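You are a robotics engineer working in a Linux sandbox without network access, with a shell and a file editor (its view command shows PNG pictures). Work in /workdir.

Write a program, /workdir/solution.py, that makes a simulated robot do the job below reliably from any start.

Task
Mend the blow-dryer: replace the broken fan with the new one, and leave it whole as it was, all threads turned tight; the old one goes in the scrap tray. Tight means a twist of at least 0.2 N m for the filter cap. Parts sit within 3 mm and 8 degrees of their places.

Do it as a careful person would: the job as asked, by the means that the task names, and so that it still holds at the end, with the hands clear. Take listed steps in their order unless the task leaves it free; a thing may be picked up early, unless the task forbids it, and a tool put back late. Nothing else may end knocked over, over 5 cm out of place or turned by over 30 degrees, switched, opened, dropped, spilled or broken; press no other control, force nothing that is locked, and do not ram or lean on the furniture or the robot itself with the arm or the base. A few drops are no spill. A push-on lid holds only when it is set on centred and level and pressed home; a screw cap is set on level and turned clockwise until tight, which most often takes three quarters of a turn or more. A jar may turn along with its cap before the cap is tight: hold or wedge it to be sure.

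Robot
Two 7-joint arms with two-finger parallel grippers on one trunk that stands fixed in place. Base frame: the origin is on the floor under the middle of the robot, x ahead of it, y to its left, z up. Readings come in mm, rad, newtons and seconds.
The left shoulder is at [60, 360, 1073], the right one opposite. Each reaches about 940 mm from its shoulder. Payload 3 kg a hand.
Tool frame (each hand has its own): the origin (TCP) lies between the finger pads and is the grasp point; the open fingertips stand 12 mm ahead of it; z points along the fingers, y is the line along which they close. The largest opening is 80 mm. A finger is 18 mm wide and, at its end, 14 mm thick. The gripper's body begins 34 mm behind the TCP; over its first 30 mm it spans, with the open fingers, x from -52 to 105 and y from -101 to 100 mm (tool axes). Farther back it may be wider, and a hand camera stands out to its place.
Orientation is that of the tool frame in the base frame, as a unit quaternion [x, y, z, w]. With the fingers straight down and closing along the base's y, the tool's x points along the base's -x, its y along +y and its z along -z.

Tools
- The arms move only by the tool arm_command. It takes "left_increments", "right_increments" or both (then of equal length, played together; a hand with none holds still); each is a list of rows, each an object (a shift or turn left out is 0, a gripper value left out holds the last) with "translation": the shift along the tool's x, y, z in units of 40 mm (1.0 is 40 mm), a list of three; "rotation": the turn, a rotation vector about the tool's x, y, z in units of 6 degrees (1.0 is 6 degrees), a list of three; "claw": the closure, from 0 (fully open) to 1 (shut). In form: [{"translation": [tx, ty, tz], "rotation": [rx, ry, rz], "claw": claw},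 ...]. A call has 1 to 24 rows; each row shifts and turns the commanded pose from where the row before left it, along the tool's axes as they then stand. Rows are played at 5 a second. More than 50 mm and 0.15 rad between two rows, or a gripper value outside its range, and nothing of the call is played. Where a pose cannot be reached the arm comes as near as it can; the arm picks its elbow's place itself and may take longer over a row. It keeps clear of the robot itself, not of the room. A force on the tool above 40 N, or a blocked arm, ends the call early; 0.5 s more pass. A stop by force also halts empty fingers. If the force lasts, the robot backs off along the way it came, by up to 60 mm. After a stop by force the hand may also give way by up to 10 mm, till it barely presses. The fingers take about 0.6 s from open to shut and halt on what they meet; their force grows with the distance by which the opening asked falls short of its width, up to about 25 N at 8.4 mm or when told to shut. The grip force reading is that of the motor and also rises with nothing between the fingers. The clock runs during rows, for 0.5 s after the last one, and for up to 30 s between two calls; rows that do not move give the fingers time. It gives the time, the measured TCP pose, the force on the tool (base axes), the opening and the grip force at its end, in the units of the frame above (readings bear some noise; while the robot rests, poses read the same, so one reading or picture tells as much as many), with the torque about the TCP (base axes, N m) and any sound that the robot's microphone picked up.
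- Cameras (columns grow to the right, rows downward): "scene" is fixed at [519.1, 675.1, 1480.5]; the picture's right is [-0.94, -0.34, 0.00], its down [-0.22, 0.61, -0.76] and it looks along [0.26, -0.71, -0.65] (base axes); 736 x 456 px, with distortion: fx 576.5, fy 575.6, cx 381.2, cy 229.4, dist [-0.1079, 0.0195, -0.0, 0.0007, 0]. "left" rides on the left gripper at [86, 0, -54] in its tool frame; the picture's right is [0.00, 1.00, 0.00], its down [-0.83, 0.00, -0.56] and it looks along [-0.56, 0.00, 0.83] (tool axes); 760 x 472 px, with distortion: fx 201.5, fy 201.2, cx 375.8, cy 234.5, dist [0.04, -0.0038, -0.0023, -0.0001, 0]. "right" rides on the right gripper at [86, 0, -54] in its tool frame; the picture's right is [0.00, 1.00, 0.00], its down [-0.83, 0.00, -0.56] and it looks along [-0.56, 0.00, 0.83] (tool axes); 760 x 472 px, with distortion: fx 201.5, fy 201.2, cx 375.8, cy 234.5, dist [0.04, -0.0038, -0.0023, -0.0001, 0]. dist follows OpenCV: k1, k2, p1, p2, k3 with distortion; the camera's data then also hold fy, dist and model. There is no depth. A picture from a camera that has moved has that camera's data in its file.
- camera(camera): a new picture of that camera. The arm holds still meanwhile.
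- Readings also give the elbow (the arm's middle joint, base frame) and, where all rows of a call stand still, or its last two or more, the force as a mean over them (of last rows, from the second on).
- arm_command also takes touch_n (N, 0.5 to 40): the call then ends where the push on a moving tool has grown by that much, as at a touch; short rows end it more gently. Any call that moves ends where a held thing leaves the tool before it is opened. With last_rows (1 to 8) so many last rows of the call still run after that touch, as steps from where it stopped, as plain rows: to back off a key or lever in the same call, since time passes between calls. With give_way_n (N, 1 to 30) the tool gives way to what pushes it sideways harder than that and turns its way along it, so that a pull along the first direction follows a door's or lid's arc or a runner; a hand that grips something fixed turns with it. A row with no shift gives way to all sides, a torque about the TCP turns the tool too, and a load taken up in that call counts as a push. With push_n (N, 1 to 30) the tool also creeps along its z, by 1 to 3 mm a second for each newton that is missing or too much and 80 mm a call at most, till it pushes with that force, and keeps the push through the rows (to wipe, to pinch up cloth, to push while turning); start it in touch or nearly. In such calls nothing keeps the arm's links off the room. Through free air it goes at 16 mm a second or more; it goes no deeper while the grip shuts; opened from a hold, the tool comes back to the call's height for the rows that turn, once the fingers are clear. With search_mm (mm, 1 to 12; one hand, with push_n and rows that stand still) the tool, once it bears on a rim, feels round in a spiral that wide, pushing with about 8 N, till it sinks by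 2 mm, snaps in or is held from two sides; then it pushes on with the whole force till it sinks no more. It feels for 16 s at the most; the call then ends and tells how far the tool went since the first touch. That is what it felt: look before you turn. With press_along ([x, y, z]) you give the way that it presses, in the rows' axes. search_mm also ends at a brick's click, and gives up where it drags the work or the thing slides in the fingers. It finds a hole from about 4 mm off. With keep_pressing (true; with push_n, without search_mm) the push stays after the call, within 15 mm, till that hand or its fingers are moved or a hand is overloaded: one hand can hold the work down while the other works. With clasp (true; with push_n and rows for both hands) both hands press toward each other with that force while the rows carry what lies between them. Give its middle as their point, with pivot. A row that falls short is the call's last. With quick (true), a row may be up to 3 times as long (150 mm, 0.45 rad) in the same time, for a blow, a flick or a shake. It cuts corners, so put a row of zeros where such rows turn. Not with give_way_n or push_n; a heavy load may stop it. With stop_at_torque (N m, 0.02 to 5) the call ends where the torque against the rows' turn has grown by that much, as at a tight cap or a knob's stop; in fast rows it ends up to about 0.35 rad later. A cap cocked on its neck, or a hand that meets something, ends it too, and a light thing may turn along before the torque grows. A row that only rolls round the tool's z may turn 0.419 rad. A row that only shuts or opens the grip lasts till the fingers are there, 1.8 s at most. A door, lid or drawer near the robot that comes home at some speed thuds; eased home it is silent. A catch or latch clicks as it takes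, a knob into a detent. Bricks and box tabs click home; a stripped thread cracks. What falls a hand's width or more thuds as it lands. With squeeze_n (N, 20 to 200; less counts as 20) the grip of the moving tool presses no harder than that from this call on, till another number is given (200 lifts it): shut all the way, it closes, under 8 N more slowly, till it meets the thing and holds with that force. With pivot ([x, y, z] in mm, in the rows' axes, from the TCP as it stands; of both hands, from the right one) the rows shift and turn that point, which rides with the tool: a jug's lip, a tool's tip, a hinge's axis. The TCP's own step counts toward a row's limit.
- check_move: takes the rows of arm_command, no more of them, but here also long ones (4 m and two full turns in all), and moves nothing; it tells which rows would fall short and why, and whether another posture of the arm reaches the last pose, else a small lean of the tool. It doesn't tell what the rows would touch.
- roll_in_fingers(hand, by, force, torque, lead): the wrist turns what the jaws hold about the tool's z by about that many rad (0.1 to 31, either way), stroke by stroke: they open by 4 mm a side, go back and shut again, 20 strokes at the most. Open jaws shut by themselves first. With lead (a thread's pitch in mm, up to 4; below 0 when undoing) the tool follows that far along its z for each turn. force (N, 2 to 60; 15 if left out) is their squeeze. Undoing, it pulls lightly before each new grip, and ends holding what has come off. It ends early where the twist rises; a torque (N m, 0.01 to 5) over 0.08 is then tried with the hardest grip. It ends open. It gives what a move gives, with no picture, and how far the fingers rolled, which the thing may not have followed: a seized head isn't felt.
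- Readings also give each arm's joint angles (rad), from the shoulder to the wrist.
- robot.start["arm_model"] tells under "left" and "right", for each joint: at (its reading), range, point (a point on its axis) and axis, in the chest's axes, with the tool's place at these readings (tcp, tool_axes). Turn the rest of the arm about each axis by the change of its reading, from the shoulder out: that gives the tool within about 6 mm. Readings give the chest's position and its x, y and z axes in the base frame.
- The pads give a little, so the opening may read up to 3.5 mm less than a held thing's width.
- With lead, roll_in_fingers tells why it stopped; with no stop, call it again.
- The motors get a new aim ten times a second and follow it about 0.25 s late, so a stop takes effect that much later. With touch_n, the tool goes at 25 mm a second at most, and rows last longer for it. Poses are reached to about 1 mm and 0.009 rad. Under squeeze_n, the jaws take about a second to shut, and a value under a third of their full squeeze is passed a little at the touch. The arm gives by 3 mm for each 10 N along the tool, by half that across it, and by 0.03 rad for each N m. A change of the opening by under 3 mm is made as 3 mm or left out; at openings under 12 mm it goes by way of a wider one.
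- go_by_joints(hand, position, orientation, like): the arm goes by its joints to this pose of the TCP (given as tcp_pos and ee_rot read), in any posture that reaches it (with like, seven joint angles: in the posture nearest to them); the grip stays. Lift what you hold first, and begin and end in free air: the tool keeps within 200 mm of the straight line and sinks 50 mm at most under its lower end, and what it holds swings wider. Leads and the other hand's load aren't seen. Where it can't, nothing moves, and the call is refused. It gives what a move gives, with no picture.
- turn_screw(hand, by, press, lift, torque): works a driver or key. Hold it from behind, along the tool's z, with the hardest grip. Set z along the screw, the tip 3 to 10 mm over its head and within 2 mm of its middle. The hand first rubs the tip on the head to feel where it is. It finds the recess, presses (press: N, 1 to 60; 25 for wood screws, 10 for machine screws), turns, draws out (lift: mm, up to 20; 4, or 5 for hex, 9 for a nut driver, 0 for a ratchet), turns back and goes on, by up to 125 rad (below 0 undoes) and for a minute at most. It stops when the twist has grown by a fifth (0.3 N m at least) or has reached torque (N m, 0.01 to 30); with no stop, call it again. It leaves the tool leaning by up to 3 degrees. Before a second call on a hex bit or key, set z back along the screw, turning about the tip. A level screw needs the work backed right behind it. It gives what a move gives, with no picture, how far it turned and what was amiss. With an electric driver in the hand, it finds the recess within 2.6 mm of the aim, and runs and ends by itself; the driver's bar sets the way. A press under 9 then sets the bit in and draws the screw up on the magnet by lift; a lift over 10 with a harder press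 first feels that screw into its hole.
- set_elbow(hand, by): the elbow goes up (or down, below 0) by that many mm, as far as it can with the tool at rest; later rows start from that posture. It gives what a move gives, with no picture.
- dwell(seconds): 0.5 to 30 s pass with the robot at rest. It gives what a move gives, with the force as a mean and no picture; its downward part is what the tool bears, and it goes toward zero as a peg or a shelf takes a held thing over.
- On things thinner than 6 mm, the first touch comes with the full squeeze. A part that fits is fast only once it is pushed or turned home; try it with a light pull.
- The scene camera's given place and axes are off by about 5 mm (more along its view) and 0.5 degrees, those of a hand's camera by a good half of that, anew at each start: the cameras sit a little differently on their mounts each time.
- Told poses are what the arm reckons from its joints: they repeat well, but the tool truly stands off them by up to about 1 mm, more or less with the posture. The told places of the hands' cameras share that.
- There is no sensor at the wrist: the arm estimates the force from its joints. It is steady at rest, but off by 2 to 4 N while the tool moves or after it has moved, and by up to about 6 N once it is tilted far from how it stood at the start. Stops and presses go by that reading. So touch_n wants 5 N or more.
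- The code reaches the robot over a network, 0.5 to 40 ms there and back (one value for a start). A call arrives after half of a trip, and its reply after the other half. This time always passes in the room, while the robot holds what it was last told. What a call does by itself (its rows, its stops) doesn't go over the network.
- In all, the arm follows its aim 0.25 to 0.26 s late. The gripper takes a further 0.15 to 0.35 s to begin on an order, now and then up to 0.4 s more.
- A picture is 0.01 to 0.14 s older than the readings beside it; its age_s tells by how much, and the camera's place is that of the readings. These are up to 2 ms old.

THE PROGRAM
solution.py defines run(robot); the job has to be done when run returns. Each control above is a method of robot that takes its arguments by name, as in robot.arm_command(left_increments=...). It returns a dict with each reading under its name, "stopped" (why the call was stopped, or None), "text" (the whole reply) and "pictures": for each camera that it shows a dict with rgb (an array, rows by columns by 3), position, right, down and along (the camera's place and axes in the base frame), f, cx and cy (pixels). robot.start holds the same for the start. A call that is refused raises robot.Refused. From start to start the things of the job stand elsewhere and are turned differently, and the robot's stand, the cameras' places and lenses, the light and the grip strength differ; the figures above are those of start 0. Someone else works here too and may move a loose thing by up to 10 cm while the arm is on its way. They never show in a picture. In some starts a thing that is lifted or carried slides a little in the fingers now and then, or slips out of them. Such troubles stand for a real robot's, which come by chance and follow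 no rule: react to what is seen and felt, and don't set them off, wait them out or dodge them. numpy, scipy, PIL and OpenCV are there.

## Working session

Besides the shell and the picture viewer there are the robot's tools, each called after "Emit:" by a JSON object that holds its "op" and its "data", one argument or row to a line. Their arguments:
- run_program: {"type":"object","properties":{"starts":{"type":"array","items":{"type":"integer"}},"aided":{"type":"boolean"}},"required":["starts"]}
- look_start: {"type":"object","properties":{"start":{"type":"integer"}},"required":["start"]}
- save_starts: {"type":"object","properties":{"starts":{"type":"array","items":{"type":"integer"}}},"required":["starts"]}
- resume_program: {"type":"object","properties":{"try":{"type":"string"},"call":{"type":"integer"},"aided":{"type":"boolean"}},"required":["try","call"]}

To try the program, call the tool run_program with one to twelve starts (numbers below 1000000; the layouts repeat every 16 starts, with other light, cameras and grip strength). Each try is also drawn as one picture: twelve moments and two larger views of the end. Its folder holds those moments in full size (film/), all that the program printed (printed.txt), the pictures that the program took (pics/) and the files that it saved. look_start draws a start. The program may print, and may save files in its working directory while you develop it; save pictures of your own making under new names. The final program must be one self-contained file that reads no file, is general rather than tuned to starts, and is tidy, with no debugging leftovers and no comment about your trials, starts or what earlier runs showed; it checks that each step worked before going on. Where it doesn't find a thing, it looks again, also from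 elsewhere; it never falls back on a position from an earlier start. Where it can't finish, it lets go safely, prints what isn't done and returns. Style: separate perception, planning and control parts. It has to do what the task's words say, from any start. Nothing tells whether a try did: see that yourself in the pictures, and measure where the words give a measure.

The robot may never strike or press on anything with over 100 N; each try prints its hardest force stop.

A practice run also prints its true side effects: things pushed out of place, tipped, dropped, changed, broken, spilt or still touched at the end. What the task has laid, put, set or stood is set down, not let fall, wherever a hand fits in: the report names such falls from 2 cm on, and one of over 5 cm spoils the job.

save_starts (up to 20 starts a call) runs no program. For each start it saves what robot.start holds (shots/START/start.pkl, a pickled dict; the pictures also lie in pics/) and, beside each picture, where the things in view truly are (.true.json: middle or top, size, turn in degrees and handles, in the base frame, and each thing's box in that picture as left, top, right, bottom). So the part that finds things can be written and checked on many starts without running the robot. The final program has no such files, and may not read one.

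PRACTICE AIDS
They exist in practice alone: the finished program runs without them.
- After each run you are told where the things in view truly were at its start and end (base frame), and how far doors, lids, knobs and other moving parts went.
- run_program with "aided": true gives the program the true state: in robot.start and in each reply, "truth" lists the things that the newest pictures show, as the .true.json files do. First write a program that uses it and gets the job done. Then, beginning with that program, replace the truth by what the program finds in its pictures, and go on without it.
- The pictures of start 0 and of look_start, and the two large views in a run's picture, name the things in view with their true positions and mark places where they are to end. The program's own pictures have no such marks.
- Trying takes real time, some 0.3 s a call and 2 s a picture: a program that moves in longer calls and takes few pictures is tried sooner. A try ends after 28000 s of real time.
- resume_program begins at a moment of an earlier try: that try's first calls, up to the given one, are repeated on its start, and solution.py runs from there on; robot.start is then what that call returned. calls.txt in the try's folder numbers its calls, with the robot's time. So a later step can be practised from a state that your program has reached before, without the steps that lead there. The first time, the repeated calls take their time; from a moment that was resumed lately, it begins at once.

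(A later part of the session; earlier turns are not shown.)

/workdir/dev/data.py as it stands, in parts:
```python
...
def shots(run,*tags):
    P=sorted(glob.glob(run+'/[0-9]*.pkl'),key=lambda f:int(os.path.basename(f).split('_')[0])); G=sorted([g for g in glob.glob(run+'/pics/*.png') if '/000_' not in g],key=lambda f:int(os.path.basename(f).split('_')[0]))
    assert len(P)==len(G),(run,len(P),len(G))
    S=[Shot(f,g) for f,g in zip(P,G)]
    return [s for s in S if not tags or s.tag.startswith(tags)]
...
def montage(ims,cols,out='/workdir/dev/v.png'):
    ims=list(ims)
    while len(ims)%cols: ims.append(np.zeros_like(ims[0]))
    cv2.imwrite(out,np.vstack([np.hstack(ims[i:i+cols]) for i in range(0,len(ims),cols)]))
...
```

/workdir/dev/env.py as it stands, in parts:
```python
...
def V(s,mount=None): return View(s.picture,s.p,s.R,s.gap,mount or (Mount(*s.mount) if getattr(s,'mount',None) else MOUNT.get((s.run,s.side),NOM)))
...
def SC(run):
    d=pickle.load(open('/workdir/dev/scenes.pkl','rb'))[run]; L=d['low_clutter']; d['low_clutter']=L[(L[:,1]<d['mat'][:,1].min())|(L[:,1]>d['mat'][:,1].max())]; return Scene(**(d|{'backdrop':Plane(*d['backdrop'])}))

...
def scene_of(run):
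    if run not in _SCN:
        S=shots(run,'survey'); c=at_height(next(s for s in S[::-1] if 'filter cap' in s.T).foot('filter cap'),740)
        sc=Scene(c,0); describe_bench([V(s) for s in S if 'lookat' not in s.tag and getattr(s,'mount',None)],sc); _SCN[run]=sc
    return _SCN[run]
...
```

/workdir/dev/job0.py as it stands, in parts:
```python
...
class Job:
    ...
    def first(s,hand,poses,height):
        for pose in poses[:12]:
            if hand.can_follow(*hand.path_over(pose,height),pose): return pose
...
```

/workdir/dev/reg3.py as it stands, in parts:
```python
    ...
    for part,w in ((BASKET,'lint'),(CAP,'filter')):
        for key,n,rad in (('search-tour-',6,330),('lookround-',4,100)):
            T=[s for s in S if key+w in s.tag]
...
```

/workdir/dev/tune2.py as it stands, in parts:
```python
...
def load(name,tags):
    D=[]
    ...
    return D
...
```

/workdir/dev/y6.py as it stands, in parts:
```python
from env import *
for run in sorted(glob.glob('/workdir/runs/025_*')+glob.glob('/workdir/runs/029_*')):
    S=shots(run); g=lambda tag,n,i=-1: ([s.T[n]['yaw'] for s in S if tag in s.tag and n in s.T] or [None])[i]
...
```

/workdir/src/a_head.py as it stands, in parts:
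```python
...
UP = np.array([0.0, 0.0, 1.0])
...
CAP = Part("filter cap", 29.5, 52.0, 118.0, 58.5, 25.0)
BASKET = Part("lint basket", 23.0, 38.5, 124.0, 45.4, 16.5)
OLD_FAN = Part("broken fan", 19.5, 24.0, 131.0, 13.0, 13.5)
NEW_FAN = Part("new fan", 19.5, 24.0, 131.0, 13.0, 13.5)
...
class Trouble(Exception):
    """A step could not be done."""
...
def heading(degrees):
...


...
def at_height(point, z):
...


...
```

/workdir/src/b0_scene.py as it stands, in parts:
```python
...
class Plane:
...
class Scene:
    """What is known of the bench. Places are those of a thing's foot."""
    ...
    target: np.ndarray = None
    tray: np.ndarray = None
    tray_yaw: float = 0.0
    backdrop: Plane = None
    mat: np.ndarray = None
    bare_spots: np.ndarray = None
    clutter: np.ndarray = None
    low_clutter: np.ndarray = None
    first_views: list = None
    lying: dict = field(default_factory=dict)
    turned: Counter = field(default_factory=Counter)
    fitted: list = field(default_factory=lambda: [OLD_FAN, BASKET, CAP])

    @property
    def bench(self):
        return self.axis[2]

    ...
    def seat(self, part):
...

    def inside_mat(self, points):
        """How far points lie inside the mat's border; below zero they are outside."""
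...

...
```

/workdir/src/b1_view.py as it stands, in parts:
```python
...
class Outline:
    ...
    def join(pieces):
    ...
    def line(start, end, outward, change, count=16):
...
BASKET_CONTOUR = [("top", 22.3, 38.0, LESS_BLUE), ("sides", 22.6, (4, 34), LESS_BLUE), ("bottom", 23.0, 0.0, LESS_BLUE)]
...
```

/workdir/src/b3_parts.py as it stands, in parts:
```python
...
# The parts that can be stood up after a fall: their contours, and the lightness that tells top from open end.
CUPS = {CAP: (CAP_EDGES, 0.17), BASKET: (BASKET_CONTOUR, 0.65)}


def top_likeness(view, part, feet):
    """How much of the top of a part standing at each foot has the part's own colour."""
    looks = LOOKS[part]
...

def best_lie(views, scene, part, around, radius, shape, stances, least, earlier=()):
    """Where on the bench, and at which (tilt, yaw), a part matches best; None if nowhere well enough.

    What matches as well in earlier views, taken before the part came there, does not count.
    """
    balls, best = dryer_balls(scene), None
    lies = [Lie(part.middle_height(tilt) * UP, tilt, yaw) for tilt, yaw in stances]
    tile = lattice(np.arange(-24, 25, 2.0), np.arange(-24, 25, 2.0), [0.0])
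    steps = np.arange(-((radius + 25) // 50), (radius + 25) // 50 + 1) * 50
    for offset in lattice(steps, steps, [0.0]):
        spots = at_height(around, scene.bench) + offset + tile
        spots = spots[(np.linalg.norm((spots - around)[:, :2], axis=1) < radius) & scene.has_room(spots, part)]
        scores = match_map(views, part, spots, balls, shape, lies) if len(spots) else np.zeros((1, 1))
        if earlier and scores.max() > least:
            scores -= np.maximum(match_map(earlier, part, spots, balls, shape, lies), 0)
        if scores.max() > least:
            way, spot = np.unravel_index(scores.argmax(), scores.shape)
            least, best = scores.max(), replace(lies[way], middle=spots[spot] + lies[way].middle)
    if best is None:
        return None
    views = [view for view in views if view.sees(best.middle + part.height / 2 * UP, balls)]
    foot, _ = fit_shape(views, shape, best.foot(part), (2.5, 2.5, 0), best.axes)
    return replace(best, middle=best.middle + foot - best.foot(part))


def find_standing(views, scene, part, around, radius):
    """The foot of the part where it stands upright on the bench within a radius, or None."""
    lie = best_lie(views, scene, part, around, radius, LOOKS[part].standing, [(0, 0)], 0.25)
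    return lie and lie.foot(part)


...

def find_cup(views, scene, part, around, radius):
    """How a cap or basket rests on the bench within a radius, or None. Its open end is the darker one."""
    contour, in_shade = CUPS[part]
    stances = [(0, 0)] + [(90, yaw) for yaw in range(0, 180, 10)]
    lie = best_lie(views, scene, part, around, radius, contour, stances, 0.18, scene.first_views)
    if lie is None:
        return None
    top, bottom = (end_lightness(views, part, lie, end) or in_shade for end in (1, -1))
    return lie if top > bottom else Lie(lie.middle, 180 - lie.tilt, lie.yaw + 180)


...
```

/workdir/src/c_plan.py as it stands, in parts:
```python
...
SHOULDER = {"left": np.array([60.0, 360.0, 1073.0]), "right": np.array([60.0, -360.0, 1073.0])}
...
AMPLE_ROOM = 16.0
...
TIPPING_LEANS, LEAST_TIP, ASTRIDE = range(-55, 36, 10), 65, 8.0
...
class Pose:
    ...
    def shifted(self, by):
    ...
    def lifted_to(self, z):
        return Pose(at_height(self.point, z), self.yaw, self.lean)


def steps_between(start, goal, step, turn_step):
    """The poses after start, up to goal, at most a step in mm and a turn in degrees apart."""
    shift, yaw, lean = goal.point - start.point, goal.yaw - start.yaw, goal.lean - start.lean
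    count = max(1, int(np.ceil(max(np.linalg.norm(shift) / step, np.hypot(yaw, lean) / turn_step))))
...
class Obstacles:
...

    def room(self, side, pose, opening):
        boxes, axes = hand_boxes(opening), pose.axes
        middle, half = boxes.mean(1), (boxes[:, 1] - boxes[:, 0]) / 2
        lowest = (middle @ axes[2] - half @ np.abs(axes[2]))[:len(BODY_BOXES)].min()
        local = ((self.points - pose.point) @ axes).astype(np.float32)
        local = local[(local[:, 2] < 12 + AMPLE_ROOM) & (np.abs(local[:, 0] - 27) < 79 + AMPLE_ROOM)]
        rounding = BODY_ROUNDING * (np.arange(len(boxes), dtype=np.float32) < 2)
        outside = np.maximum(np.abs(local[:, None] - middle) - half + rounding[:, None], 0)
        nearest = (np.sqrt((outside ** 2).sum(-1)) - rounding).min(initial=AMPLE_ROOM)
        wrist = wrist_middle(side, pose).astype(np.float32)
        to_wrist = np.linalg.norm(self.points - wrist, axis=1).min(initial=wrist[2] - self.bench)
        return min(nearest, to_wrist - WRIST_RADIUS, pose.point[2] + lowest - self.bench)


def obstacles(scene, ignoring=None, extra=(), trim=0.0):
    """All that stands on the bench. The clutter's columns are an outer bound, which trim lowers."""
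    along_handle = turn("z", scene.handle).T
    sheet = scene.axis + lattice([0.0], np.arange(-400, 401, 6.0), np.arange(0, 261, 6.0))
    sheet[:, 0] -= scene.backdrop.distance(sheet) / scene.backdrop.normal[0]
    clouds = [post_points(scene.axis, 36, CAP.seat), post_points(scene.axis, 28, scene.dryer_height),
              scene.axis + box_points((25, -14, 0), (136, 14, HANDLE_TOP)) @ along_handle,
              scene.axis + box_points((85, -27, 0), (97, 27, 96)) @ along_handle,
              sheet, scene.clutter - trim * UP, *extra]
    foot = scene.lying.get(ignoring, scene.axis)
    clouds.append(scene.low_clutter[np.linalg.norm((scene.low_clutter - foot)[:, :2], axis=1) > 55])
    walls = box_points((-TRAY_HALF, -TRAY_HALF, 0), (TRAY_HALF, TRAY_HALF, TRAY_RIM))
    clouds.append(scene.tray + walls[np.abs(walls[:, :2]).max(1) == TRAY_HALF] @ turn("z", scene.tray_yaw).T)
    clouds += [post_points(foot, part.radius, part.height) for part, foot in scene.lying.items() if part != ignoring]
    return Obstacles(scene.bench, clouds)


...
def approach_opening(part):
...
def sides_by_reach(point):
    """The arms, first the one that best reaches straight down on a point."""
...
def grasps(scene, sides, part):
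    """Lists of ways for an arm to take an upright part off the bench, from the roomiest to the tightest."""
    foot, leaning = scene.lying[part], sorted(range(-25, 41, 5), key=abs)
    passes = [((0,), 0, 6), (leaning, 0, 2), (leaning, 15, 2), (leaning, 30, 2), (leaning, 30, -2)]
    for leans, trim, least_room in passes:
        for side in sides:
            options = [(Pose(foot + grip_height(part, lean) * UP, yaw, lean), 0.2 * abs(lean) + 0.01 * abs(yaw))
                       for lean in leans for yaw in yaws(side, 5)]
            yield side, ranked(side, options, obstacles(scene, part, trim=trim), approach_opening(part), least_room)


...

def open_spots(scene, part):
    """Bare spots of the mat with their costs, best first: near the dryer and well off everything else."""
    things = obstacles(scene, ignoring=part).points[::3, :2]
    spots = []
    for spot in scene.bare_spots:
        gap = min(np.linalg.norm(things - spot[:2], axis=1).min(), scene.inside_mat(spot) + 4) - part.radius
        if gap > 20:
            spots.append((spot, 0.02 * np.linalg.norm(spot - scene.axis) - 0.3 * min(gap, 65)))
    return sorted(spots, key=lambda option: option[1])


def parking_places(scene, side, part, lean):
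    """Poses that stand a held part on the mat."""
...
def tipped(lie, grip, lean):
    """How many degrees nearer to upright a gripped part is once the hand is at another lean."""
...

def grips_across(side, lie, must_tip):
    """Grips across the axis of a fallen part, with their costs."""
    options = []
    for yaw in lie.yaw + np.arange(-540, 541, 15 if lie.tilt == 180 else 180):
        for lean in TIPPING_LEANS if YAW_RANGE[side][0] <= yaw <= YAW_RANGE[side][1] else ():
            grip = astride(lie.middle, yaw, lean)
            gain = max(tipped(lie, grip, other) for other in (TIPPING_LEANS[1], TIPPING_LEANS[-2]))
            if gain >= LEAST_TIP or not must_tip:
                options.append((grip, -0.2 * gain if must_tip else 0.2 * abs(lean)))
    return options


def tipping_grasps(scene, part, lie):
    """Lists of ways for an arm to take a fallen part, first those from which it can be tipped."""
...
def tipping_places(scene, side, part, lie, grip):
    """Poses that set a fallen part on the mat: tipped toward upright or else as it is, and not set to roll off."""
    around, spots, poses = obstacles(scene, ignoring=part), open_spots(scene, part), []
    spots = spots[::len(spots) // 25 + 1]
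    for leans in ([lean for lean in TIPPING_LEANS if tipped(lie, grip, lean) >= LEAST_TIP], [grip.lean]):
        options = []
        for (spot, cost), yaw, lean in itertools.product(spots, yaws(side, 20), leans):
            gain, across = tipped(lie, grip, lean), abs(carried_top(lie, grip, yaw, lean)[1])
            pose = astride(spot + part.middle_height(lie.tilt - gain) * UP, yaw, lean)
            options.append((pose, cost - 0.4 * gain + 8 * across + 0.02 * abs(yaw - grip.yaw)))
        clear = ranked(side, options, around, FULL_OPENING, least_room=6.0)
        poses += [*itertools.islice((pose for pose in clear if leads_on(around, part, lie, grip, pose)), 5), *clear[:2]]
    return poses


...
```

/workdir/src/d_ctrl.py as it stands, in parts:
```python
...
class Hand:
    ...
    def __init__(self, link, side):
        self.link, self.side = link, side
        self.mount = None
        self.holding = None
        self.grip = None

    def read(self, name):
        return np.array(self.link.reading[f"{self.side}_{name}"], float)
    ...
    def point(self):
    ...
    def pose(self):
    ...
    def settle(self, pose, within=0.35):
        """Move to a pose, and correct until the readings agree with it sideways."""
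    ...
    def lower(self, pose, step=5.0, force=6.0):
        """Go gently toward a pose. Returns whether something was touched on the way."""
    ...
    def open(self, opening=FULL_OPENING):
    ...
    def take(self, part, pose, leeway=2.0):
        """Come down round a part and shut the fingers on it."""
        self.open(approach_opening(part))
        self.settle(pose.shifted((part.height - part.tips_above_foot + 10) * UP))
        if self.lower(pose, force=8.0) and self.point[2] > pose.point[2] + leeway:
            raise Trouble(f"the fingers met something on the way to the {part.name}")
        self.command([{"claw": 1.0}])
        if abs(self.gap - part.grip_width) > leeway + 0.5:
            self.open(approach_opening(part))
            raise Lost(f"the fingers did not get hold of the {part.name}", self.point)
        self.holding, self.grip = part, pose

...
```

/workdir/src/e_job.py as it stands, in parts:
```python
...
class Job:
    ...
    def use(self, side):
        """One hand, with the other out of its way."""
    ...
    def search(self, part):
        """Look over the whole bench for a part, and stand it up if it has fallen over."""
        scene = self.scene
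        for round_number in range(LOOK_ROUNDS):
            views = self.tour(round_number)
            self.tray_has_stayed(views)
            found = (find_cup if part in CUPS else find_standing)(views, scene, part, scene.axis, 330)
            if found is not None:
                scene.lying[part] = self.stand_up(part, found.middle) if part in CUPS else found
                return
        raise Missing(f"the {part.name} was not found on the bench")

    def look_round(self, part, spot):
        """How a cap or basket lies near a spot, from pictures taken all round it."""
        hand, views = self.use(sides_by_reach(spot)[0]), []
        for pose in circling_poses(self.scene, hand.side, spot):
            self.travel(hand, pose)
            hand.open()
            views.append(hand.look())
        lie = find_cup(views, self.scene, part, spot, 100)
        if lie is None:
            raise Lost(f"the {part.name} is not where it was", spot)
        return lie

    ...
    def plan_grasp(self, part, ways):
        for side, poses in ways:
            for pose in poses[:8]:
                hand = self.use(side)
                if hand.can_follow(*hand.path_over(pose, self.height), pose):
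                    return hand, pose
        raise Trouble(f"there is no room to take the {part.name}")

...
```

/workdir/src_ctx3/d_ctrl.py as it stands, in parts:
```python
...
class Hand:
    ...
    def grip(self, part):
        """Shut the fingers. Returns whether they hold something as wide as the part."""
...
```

View /workdir/dev/v.png

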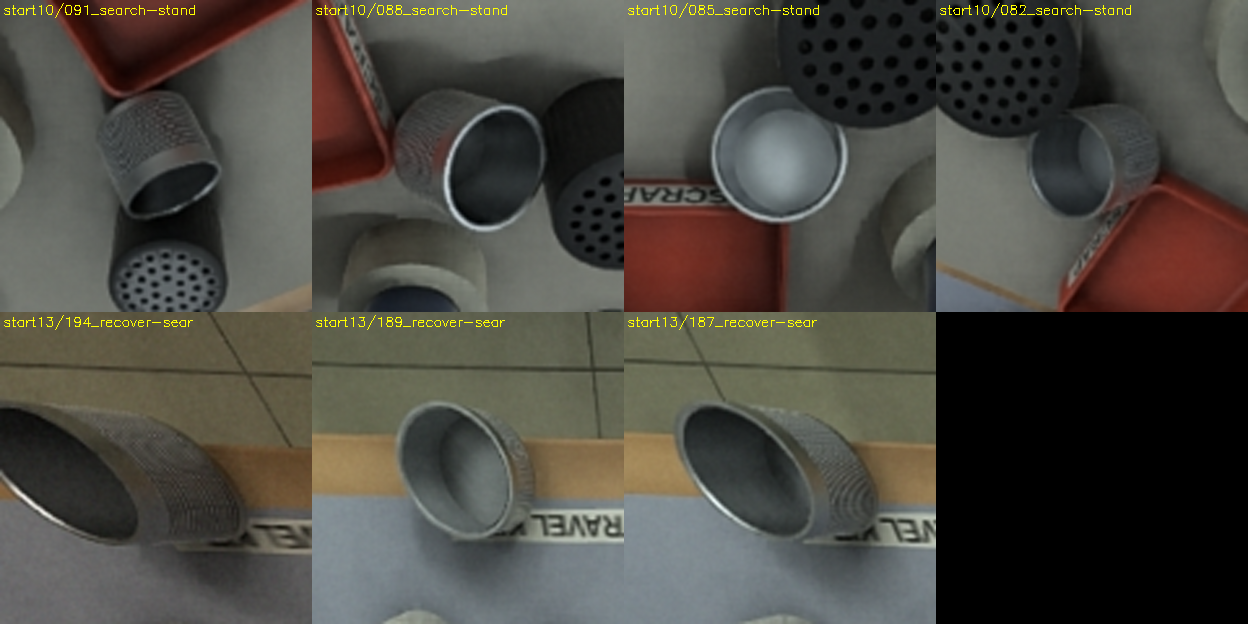

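```bash
cd /workdir; cp -r src src_ctx7; python - <<'E'
import re
def sub(f,a,b):
    s=open(f).read(); assert s.count(a)==1,(f,a,s.count(a)); open(f,'w').write(s.replace(a,b))
sub('src/c_plan.py','''        outside = np.maximum(np.abs(local[:, None] - middle) - half + rounding[:, None], 0)
        nearest = (np.sqrt((outside ** 2).sum(-1)) - rounding).min(initial=AMPLE_ROOM)
''','''        beyond = np.abs(local[:, None] - middle) - half + rounding[:, None]
        outside, inside = np.linalg.norm(np.maximum(beyond, 0), axis=-1), np.minimum(beyond.max(-1), 0)
        nearest = (outside + inside - rounding).min(initial=AMPLE_ROOM)
''')
sub('src/c_plan.py','''    def room(self, side, pose, opening):
''','''    def room(self, side, pose, opening):
        """How far the hand keeps off everything at a pose; below zero it is in something."""
''')
E
cat > dev/q2.py <<'E'
from env import *
import time
D=pickle.load(open('/workdir/dev/scenes.pkl','rb'))
old={}; exec(open('/workdir/src_ctx7/a_head.py').read()+open('/workdir/src_ctx7/b0_scene.py').read()+open('/workdir/src_ctx7/c_plan.py').read(),old)
for run in sorted(glob.glob('/workdir/runs/025_*')+glob.glob('/workdir/runs/029_*')+glob.glob('/workdir/runs/022_*'),key=lambda r:int(r.split('start')[-1])%16):
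    n=int(run.split('start')[-1])
    if n%16 in globals().setdefault('seen',set()) and n%16!=2: continue
    seen.add(n%16)
    try: sc=scene_of(run)
    except Exception as e: print(run,'x',repr(e)[:60]); seen.discard(n%16); continue
    pickle.dump({k:(v if k!='backdrop' else (v.point,v.normal)) for k,v in sc.__dict__.items() if k not in('first_views','lying','turned','fitted')}|{'fan':sc.lying[NEW_FAN]},open(f'/workdir/dev/sc_{n%16}.pkl','wb'))
    sc.fitted=[]; w=sides_by_reach(sc.seat(CAP)+60*UP)[0]
    for i,(side,p) in enumerate(grasps(sc,sorted(SHOULDER,key=lambda s:s!=w),NEW_FAN)):
        if p: break
    print(n%16,n,w,'pass',i//2,side,len(p),p[0].yaw,p[0].lean,'room',round(float(obstacles(sc,NEW_FAN,trim=30).room(side,p[0],33)),1),'fan',(sc.lying[NEW_FAN]-sc.axis)[:2].round(),'tray',(sc.tray-sc.axis)[:2].round(),'axis',sc.axis[:2].round())
E
cd dev; time python q2.py
```

```text
0 32 left pass 0 left 30 0 0 room 16.0 fan [-117.   37.] tray [  29. -131.] axis [778. 112.]
1 33 left pass 0 left 6 -80 0 room 13.6 fan [-20. 162.] tray [  27. -130.] axis [728.  12.]
2 34 left pass 4 left 8 40 -5 room 0.1 fan [ 61. 165.] tray [  28. -130.] axis [728.  62.]
2 2 left pass 3 left 3 35 -10 room 2.3 fan [ 63. 165.] tray [  31. -131.] axis [728.  62.]
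2 18 left pass 3 left 2 35 -10 room 2.3 fan [ 64. 166.] tray [  31. -130.] axis [728.  62.]
3 35 left pass 0 left 51 0 0 room 16.0 fan [-97. 116.] tray [  30. -132.] axis [778.  12.]
4 36 right pass 0 right 55 0 0 room 16.0 fan [-135.  107.] tray [  28. -131.] axis [728. -38.]
5 5 left pass 0 left 41 0 0 room 16.0 fan [-134.   42.] tray [  28. -128.] axis [778.  62.]
6 6 left pass 0 left 55 0 0 room 16.0 fan [-153.  123.] tray [  30. -132.] axis [728.  12.]
7 23 left pass 1 left 9 -75 0 room 4.1 fan [ 11. 172.] tray [  29. -132.] axis [728.  12.]
8 8 left pass 0 left 55 0 0 room 16.0 fan [-109.  118.] tray [  30. -131.] axis [728.  12.]
9 9 left pass 0 left 12 -30 0 room 8.7 fan [-84.  49.] tray [  30. -130.] axis [728.  12.]
10 26 right pass 0 right 20 0 0 room 16.0 fan [-94.  78.] tray [  27. -131.] axis [778. -88.]
11 27 left pass 0 left 29 -90 0 room 16.0 fan [-58. 170.] tray [-113.   11.] axis [728.  62.]
12 28 left pass 0 left 50 0 0 room 16.0 fan [-147.   -0.] tray [  32. -132.] axis [778.  62.]
13 29 left pass 0 left 36 0 0 room 16.0 fan [-72. 137.] tray [  29. -130.] axis [778. 112.]
14 30 left pass 0 left 35 0 0 room 16.0 fan [-89. 111.] tray [  33. -131.] axis [778.  12.]
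15 31 left pass 0 left 55 0 0 room 16.0 fan [-154.   43.] tray [  32. -132.] axis [728. 112.]
real	1m19.797s
user	1m17.719s
sys	0m1.996s
```

```bash
cd /workdir; grep -h "plan_grasp new fan" runs/025_start34/log.txt runs/022_start18/log.txt runs/029_start2/log.txt | cut -c1-160; python - <<'E'
def sub(f,a,b):
    s=open(f).read(); assert s.count(a)==1,(f,a,s.count(a)); open(f,'w').write(s.replace(a,b))
sub('src/c_plan.py','(leaning, 30, -2)]','(leaning, 30, -4)]')
sub('src/c_plan.py','''    """Bare spots of the mat with their costs, best first: near the dryer and well off everything else."""
    things = obstacles(scene, ignoring=part).points[::3, :2]
    spots = []
    for spot in scene.bare_spots:
        gap = min(np.linalg.norm(things - spot[:2], axis=1).min(), scene.inside_mat(spot) + 4) - part.radius
        if gap > 20:
            spots.append((spot, 0.02 * np.linalg.norm(spot - scene.axis) - 0.3 * min(gap, 65)))
    return sorted(spots, key=lambda option: option[1])
''','''    """Bare spots of the mat with their costs, best first.

    A good spot is near the dryer and well off everything else, and no part has to be carried over another.
    """
    things = obstacles(scene, ignoring=part).points[::3, :2]
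    others = [scene.tray] + [foot for other, foot in scene.lying.items() if other != part]
    spots = []
    for spot in scene.bare_spots:
        gap = min(np.linalg.norm(things - spot[:2], axis=1).min(), scene.inside_mat(spot) + 4) - part.radius
        if gap > 20:
            lane = min(min(off_the_way(spot, scene.axis, foot), off_the_way(foot, scene.axis, spot)) for foot in others)
            spots.append((spot, 0.02 * np.linalg.norm(spot - scene.axis) - 0.3 * min(gap, 65) - 0.2 * min(lane, 80)))
    return sorted(spots, key=lambda option: option[1])
''')
sub('src/c_plan.py','''def open_spots(scene, part):''','''def off_the_way(point, start, end):
    """How far a point is from the straight way between two others."""
    way = end - start
    return np.linalg.norm(point - start - way * np.clip((point - start) @ way / (way @ way), 0, 1))


def open_spots(scene, part):''')
E
cat > dev/q3.py <<'E'
from env import *
ims=[]
for L in range(16):
    d=pickle.load(open(f'/workdir/dev/sc_{L}.pkl','rb')); fan=d.pop('fan'); d['backdrop']=Plane(*d['backdrop']); sc=Scene(**d); sc.lying[NEW_FAN]=fan
    w=sides_by_reach(sc.seat(CAP)+60*UP)[0]
    for part in (CAP,BASKET):
        sc.fitted.remove(part); p=parking_places(sc,w,part,0)[0]; sc.lying[part]=at_height(p.point,sc.bench)
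    im=np.full((250,310,3),255,np.uint8); P=lambda q:tuple((np.array([155-(q[1]-sc.axis[1])*.7,95-(q[0]-sc.axis[0])*.7])).astype(int).tolist())
    cv2.polylines(im,[np.array([P(c) for c in sc.mat])],True,(150,150,150))
    for s in sc.bare_spots: cv2.circle(im,P(s),1,(200,255,200),-1)
    cv2.circle(im,P(sc.axis),25,(255,0,0),2); cv2.line(im,P(sc.axis),P(sc.axis+136*heading(sc.handle)),(0,0,0),8)
    cv2.rectangle(im,P(sc.tray+(50,50,0)),P(sc.tray-(50,50,0)),(0,0,255),2)
    for part,col in ((CAP,(0,0,0)),(BASKET,(200,150,100)),(NEW_FAN,(0,180,0))):
        cv2.circle(im,P(sc.lying[part]),int(part.radius*.7),col,2); cv2.line(im,P(sc.axis),P(sc.lying[part]),col,1)
    res=[]
    for part in (NEW_FAN,BASKET,CAP):
        for i,(side,p) in enumerate(grasps(sc,sorted(SHOULDER,key=lambda s:s!=w),part)):
            if p: break
        res.append((i,p[0].yaw,p[0].lean)); sc.lying.pop(part); sc.fitted.append(part)
    print(L,w,res)
    cv2.putText(im,f'{L} {w}',(3,14),0,0.5,(0,0,0),1); ims.append(im)
montage(ims,4)
E
cd dev; time python q3.py
```

```text
133 plan_grasp new fan -> ('left', Pose(point=array([789.2, 226.3, 767.2]), yaw=30, lean=-15))
114 plan_grasp new fan -> ('left', Pose(point=array([792.4, 227.7, 767. ]), yaw=35, lean=-10))
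155 plan_grasp new fan -> ('left', Pose(point=array([791.3, 227.3, 766.4]), yaw=35, lean=-10))
0 left [(0, -30, 0), (0, 0, 0), (0, 0, 0)]
1 left [(0, -80, 0), (0, 0, 0), (0, 0, 0)]
2 left [(6, 35, -10), (0, 0, 0), (0, 0, 0)]
3 left [(0, 0, 0), (0, -25, 0), (0, 0, 0)]
4 right [(0, 0, 0), (0, -60, 0), (0, 0, 0)]
5 left [(0, -15, 0), (0, 0, 0), (0, 0, 0)]
6 left [(0, 0, 0), (0, -5, 0), (0, 0, 0)]
7 left [(2, -75, 0), (0, 0, 0), (0, 0, 0)]
8 left [(0, 0, 0), (0, -25, 0), (0, 0, 0)]
9 left [(0, -35, 0), (0, -35, 0), (0, 0, 0)]
10 right [(0, 10, 0), (0, -15, 0), (0, 0, 0)]
11 left [(0, -90, 0), (0, 0, 0), (0, -45, 0)]
12 left [(0, 0, 0), (0, 0, 0), (0, 0, 0)]
13 left [(0, 0, 0), (0, -25, 0), (0, 0, 0)]
14 left [(0, 0, 0), (0, -25, 0), (0, 0, 0)]
15 left [(0, 0, 0), (0, 0, 0), (0, 0, 0)]
real	0m42.833s
user	0m39.048s
sys	0m3.927s
```

View /workdir/dev/v.png

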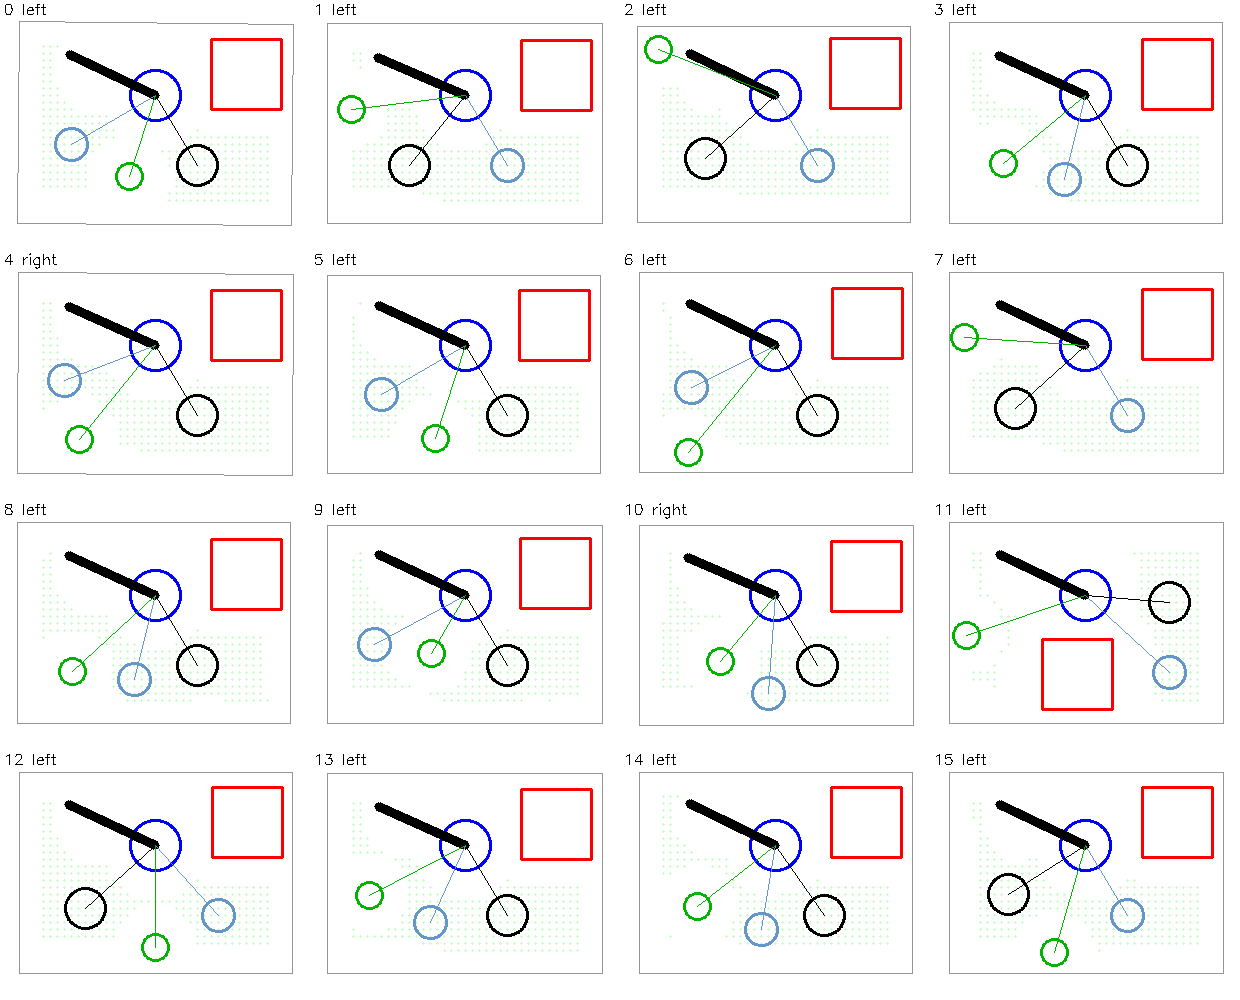

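```bash
cd /workdir; python - <<'E'
def sub(f,a,b):
    s=open(f).read(); assert s.count(a)==1,(f,a,s.count(a)); open(f,'w').write(s.replace(a,b))
sub('src/b3_parts.py','''def find_cup(views, scene, part, around, radius):
    """How a cap or basket rests on the bench within a radius, or None. Its open end is the darker one."""
    contour, in_shade = CUPS[part]
    stances = [(0, 0)] + [(90, yaw) for yaw in range(0, 180, 10)]
    lie =''','''def find_cup(views, scene, part, around, radius, stances=FREE_STANCES):
    """How a cap or basket rests on the bench within a radius, or None. Its open end is the darker one."""
    contour, in_shade = CUPS[part]
    lie =''')
sub('src/b3_parts.py','''BASKET: (BASKET_CONTOUR, 0.65)}
''','''BASKET: (BASKET_CONTOUR, 0.65)}
# Tilts and yaws of such a part, either end up: resting by itself, and propped against something.
FREE_STANCES = [(0, 0)] + [(90, yaw) for yaw in range(0, 180, 10)]
PROPPED_STANCES = [(tilt, yaw) for tilt in (25, 45, 65) for yaw in range(0, 360, 15)]
''')
E
cat > dev/q4.py <<'E'
from env import *
import time,itertools
Q={}
_bl=best_lie
src=open('/workdir/src/b3_parts.py').read()
exec(src[src.index('def best_lie'):src.index('def find_standing')].replace('    if best is None:','    Q["q"]=least\n    if best is None:'))
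for run in sorted(glob.glob('/workdir/runs/036_*')+glob.glob('/workdir/runs/029_*')):
    S=[s for s in shots(run) if 'lookround' in s.tag]
    if not S: continue
    sc=scene_of(run); sc.fitted=[OLD_FAN]
    groups=[S[i:i+4] for i in range(0,len(S),4)]
    if 'start10' in run or 'start15' in run: groups=groups[:6]
    for g in groups[:6]:
        part=CAP if 'filter' in g[0].tag else BASKET
        t=next((s.T[part.name] for s in g if part.name in s.T),None)
        if t is None or len(g)<4: continue
        c=np.array(t['centre']); vs=[V(s) for s in g]; out=[]
        for st in (FREE_STANCES,PROPPED_STANCES):
            t0=time.time(); l=find_cup(vs,sc,part,c+(5,-4,0),40,st)
            out.append(f"q{Q['q']:.2f} "+(f"t{l.tilt} y{l.yaw%360} e{(l.middle-c).round()}" if l else 'None')+f' {time.time()-t0:.1f}s')
        print(run[-11:],g[-1].call,part.name[:4],'T',t['tilt'],t['yaw'],'|',' | '.join(out),flush=True)
E
cd dev; time python q4.py
```

```text
Traceback (most recent call last):
  File "/workdir/dev/q4.py", line 20, in <module>
    out.append(f"q{Q['q']:.2f} "+(f"t{l.tilt} y{l.yaw%360} e{(l.middle-c).round()}" if l else 'None')+f' {time.time()-t0:.1f}s')
                   ~^^^^^
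KeyError: 'q'

real	0m4.561s
user	0m4.243s
sys	0m0.218s
```

```bash
cd /workdir/dev; sed -i 's/^exec(src\[src.index/exec(src[src.index/; s/^Q={}/Q={}; import env; env.Q=Q/; s/\\n    if best is None:.))$/\\n    if best is None:'"'"'),env.__dict__)/' q4.py; sed -n 3,7p q4.py; time python q4.py
```

```text
Q={}; import env; env.Q=Q
_bl=best_lie
src=open('/workdir/src/b3_parts.py').read()
exec(src[src.index('def best_lie'):src.index('def find_standing')].replace('    if best is None:','    Q["q"]=least\n    if best is None:'),env.__dict__)
for run in sorted(glob.glob('/workdir/runs/036_*')+glob.glob('/workdir/runs/029_*')):
/029_start1 208 lint T 180 -97.0 | q0.32 t180 y180 e[-1.  0.  0.] 0.6s | q0.28 t155 y165 e[-5.  1.  8.] 1.7s
/029_start1 232 lint T 90 -142.0 | q0.36 t90 y130 e[-0. -0.  0.] 0.7s | q0.29 t25 y270 e[-2.  0.  4.] 1.9s
/029_start1 261 lint T 0 141.0 | q0.37 t0 y0 e[-1.  0.  0.] 0.5s | q0.26 t45 y270 e[-1. -2. 11.] 1.6s
/029_start1 305 lint T 0 150.0 | q0.34 t0 y0 e[-0.  0.  0.] 0.5s | q0.24 t45 y255 e[-0. -0. 11.] 1.7s
/029_start1 382 filt T 0 -36.0 | q0.42 t0 y0 e[-1.  1.  0.] 1.1s | q0.21 t25 y255 e[ 1.  8. 10.] 3.7s
/029_start2 112 lint T 0 -24.0 | q0.34 t0 y0 e[1. 1. 0.] 0.5s | q0.22 t25 y0 e[-5.  0.  8.] 1.7s
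/029_start2 218 lint T 0 -24.0 | q0.34 t0 y0 e[0. 0. 0.] 0.5s | q0.23 t25 y105 e[-1. -4.  8.] 1.5s
/029_start2 253 lint T 0 -24.0 | q0.32 t0 y0 e[0. 1. 0.] 0.5s | q0.24 t45 y240 e[ 0.  1. 11.] 1.5s
/029_start2 303 lint T 0 -44.0 | q0.35 t0 y0 e[-0.  1.  0.] 0.5s | q0.26 t45 y255 e[ 0.  2. 11.] 1.6s
/029_start4 74 filt T 0 154.0 | q0.52 t0 y0 e[-0. -0.  0.] 1.0s | q0.25 t45 y270 e[-1. -1. 13.] 3.0s
/029_start5 87 lint T 0 -25.0 | q0.34 t0 y0 e[0. 1. 0.] 0.6s | q0.27 t45 y240 e[-0.  1. 11.] 1.9s
/029_start6 69 filt T 0 -4.0 | q0.49 t0 y0 e[-0. -0.  0.] 1.0s | q0.27 t25 y105 e[-0. -3. 10.] 3.4s
/029_start6 250 filt T 0 -29.0 | q0.52 t0 y0 e[-1.  0.  0.] 1.1s | q0.25 t45 y225 e[-2.  1. 13.] 3.8s
/029_start7 69 filt T 0 -26.0 | q0.51 t0 y0 e[-0. -1.  0.] 1.0s | q0.24 t25 y30 e[-3. -2. 10.] 3.3s
/029_start8 230 filt T 90 79.0 | q0.46 t90 y170 e[-1. -1. -0.] 0.9s | q0.27 t45 y255 e[1. 3. 9.] 3.2s
/029_start8 260 filt T 0 -86.0 | q0.53 t0 y0 e[-0. -0.  0.] 0.9s | q0.24 t25 y330 e[-3.  1. 10.] 3.0s
/029_start9 253 filt T 0 -26.0 | q0.53 t0 y0 e[-0.  1.  0.] 1.0s | q0.24 t45 y345 e[-2.  1. 13.] 3.2s
036_start10 91 lint T 142 151.0 | q0.18 None 0.4s | q0.21 t135 y0 e[-0. -1.  1.] 1.3s
036_start10 119 lint T 142 151.0 | q0.18 None 0.4s | q0.21 t135 y0 e[-1. -0.  1.] 1.2s
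036_start10 147 lint T 142 151.0 | q0.18 None 0.4s | q0.22 t135 y0 e[-1.  0.  1.] 1.3s
036_start10 175 lint T 142 151.0 | q0.18 None 0.4s | q0.23 t135 y345 e[-0. -3.  1.] 1.4s
036_start10 203 lint T 142 151.0 | q0.18 None 0.4s | q0.25 t135 y0 e[-0. -1.  1.] 1.4s
036_start10 231 lint T 142 151.0 | q0.18 None 0.4s | q0.24 t135 y0 e[-1. -1.  1.] 1.5s
036_start11 109 filt T 57 -115.0 | q0.19 t90 y90 e[ -0.   2. -14.] 1.0s | q0.25 t45 y270 e[ 0. -1. -4.] 3.3s
036_start11 137 filt T 90 78.0 | q0.48 t90 y170 e[ 0.  1. -0.] 1.0s | q0.26 t65 y180 e[-1. -1.  8.] 3.2s
036_start11 168 filt T 0 -42.0 | q0.59 t0 y0 e[0. 0. 0.] 0.8s | q0.28 t25 y330 e[-1.  2. 10.] 2.9s
036_start11 213 lint T 0 -40.0 | q0.40 t0 y0 e[0. 1. 0.] 0.5s | q0.29 t65 y105 e[ 0. -2. 10.] 1.6s
036_start11 256 filt T 90 -22.0 | q0.45 t90 y250 e[ 0.  3. -0.] 1.0s | q0.27 t45 y60 e[1. 0. 9.] 3.3s
036_start11 283 filt T 90 -92.0 | q0.46 t90 y180 e[2. 0. 0.] 1.0s | q0.24 t65 y180 e[-0. -0.  9.] 3.3s
036_start13 111 filt T 180 -120.0 | q0.33 t180 y180 e[ 1. -1.  0.] 0.8s | q0.25 t155 y60 e[-2.  5. 10.] 2.7s
036_start13 136 filt T 90 89.0 | q0.50 t90 y0 e[ 1. -0.  0.] 0.8s | q0.24 t45 y0 e[-3.  0. 10.] 2.6s
036_start13 165 filt T 0 164.0 | q0.53 t0 y0 e[-0.  0.  0.] 0.8s | q0.24 t25 y30 e[-3. -2. 10.] 2.9s
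036_start15 108 filt T 180 -100.0 | q0.43 t180 y180 e[-1. -0.  0.] 0.9s | q0.24 t155 y30 e[ 4.  2. 10.] 3.2s
036_start15 133 filt T 180 -70.0 | q0.41 t180 y180 e[-0.  0.  0.] 0.9s | q0.26 t45 y255 e[-1.  1. 13.] 3.0s
036_start15 160 filt T 90 110.0 | q0.50 t90 y20 e[-0.  1.  0.] 0.9s | q0.27 t65 y195 e[-2.  1.  9.] 3.1s
036_start15 186 filt T 0 76.0 | q0.52 t0 y0 e[-0.  1.  0.] 1.0s | q0.25 t45 y195 e[-3.  0. 13.] 3.5s
036_start15 231 lint T 90 -110.0 | q0.29 t90 y160 e[-0.  1.  0.] 0.6s | q0.23 t25 y15 e[-3.  2.  4.] 1.7s
036_start15 265 lint T 90 -110.0 | q0.29 t90 y160 e[-0.  1.  0.] 0.5s | q0.25 t25 y0 e[-2.  2.  4.] 1.6s
real	2m36.951s
user	2m34.384s
sys	0m1.346s
```

```bash
cd /workdir; python - <<'E'
def sub(f,a,b):
    s=open(f).read(); assert s.count(a)==1,(f,a,s.count(a)); open(f,'w').write(s.replace(a,b))
sub('src/e_job.py','lie = find_cup(views, self.scene, part, spot, 100)','lie = find_cup(views, self.scene, part, spot, 100, FREE_STANCES + PROPPED_STANCES)')
sub('src/e_job.py','(views, scene, part, scene.axis, 330)','(views, scene, part, scene.axis, 330 + 60 * round_number)')
sub('src/c_plan.py','''def grips_across(side''','''def tips_enough(lie, grip, lean):
    """Whether a part that is let go at that lean falls on toward upright rather than back."""
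    return tipped(lie, grip, lean) >= min(LEAST_TIP, lie.tilt - 15)


def grips_across(side''')
sub('src/c_plan.py','''            gain = max(tipped(lie, grip, other) for other in (TIPPING_LEANS[1], TIPPING_LEANS[-2]))
            if gain >= LEAST_TIP or not must_tip:
                options.append((grip, -0.2 * gain if must_tip else 0.2 * abs(lean)))
''','''            best = max(TIPPING_LEANS[1:-1], key=lambda other: tipped(lie, grip, other))
            if tips_enough(lie, grip, best) or not must_tip:
                options.append((grip, -0.2 * tipped(lie, grip, best) if must_tip else 0.2 * abs(lean)))
''')
sub('src/c_plan.py','if tipped(lie, grip, lean) >= LEAST_TIP], [grip.lean])','if tips_enough(lie, grip, lean)], [grip.lean])')
sub('src/c_plan.py','''        return Pose(at_height(self.point, z), self.yaw, self.lean)
''','''        return Pose(at_height(self.point, z), self.yaw, self.lean)

    def is_like(self, other):
        turned = np.hypot(self.yaw - other.yaw, self.lean - other.lean)
        return turned < 15 and np.linalg.norm(self.point - other.point) < 8
''')
sub('src/d_ctrl.py','''        self.grip = None
''','''        self.grip = None
        self.blocked = []
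''')
sub('src/d_ctrl.py','''        """Come down round a part and shut the fingers on it."""
        self.open(approach_opening(part))
        self.settle(pose.shifted((part.height - part.tips_above_foot + 10) * UP))
        if self.lower(pose, force=8.0) and self.point[2] > pose.point[2] + leeway:
            raise Trouble(f"the fingers met something on the way to the {part.name}")
''','''        """Come down round a part and shut the fingers on it. A pose that it does not get to is kept in mind."""
        self.open(approach_opening(part))
        self.blocked.append(pose)
        self.settle(pose.shifted((part.height - part.tips_above_foot + 10) * UP))
        if self.lower(pose, force=8.0) and self.point[2] > pose.point[2] + leeway:
            raise Trouble(f"the fingers met something on the way to the {part.name}")
        self.blocked.pop()
''')
sub('src/e_job.py','''            for pose in poses[:8]:
                hand = self.use(side)
''','''            for pose in [pose for pose in poses if not any(map(pose.is_like, self.hands[side].blocked))][:8]:
                hand = self.use(side)
''')
E
cat > dev/q5.py <<'E'
from env import *
import time
for run,call,part in (('036_start10',91,BASKET),('036_start15',231,BASKET),('036_start11',109,CAP),('036_start13',111,CAP)):
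    run='/workdir/runs/'+run; sc=scene_of(run); sc.fitted=[OLD_FAN]
    g=[s for s in shots(run) if 'lookround' in s.tag and s.call<=call][-4:]
    T={}
    for s in shots(run):
        if s.call<=call: T.update(s.T)
    other=CAP if part==BASKET else BASKET
    sc.lying[other]=at_height(T[other.name]['centre'],sc.bench)
    t0=time.time(); lie=find_cup([V(s) for s in g],sc,part,np.array(T[part.name]['centre'])+(6,6,0),100,FREE_STANCES+PROPPED_STANCES); print(run[-11:],lie,round(time.time()-t0,1))
    sc.lying[part]=at_height(lie.middle,sc.bench); t0=time.time()
    for i,(side,p) in enumerate(tipping_grasps(sc,part,lie)):
        if p: break
    print('  pass',i,side,p[:2],round(time.time()-t0,1))
    if p:
        t0=time.time(); pl=tipping_places(sc,side,part,lie,p[0]); print('  ',pl[:1],tipped(lie,p[0],pl[0].lean),round(time.time()-t0,1))
run='/workdir/runs/036_start13'; sc=scene_of(run); sc.fitted=[OLD_FAN]
S=[s for s in shots(run) if 'search-tour' in s.tag and s.call>182]
for r in range(3):
    t0=time.time(); print(find_cup([V(s) for s in S[6*r:6*r+6]],sc,BASKET,sc.axis,330+60*r),round(time.time()-t0,1))
E
cd dev; time python q5.py
```

```text
036_start10 Lie(middle=array([ 728.76, -172.7 ,  769.88]), tilt=135, yaw=360) 2.7
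  pass 2 right [Pose(point=array([ 726.69, -172.7 ,  777.6 ]), yaw=np.int64(180), lean=-15), Pose(point=array([ 726.69, -172.7 ,  777.6 ]), yaw=np.int64(0), lean=15)] 0.1
   [Pose(point=array([647.29, -76.05, 777.6 ]), yaw=110, lean=-15)] 0.0 2.5
036_start15 Lie(middle=array([670.48, 145.44, 763.  ]), tilt=90, yaw=160) 3.3
  pass 5 right [] 0.2
036_start11 Lie(middle=array([631.08,  50.73, 779.24]), tilt=45, yaw=270) 5.6
  pass 4 left [Pose(point=array([631.08,  44.18, 783.83]), yaw=np.int64(-90), lean=-55)] 0.1
   [Pose(point=array([627.88, -58.69, 776.44]), yaw=-100, lean=-5)] 40.00000000000008 3.4
036_start13 Lie(middle=array([634.81, 104.35, 766.  ]), tilt=180, yaw=180) 4.9
  pass 0 left [Pose(point=array([630.81, 100.35, 771.66]), yaw=np.int64(-135), lean=-45), Pose(point=array([631.98,  99.45, 771.66]), yaw=np.int64(-120), lean=-45)] 0.2
   [Pose(point=array([673.41,  -8.  , 780.12]), yaw=0, lean=35)] 80.0 3.4
None 2.8
Lie(middle=array([ 584.46, -183.67,  759.25]), tilt=180, yaw=180) 3.4
Lie(middle=array([ 584.75, -183.47,  759.25]), tilt=0, yaw=0) 4.0
real	0m47.526s
user	0m47.216s
sys	0m0.492s
```

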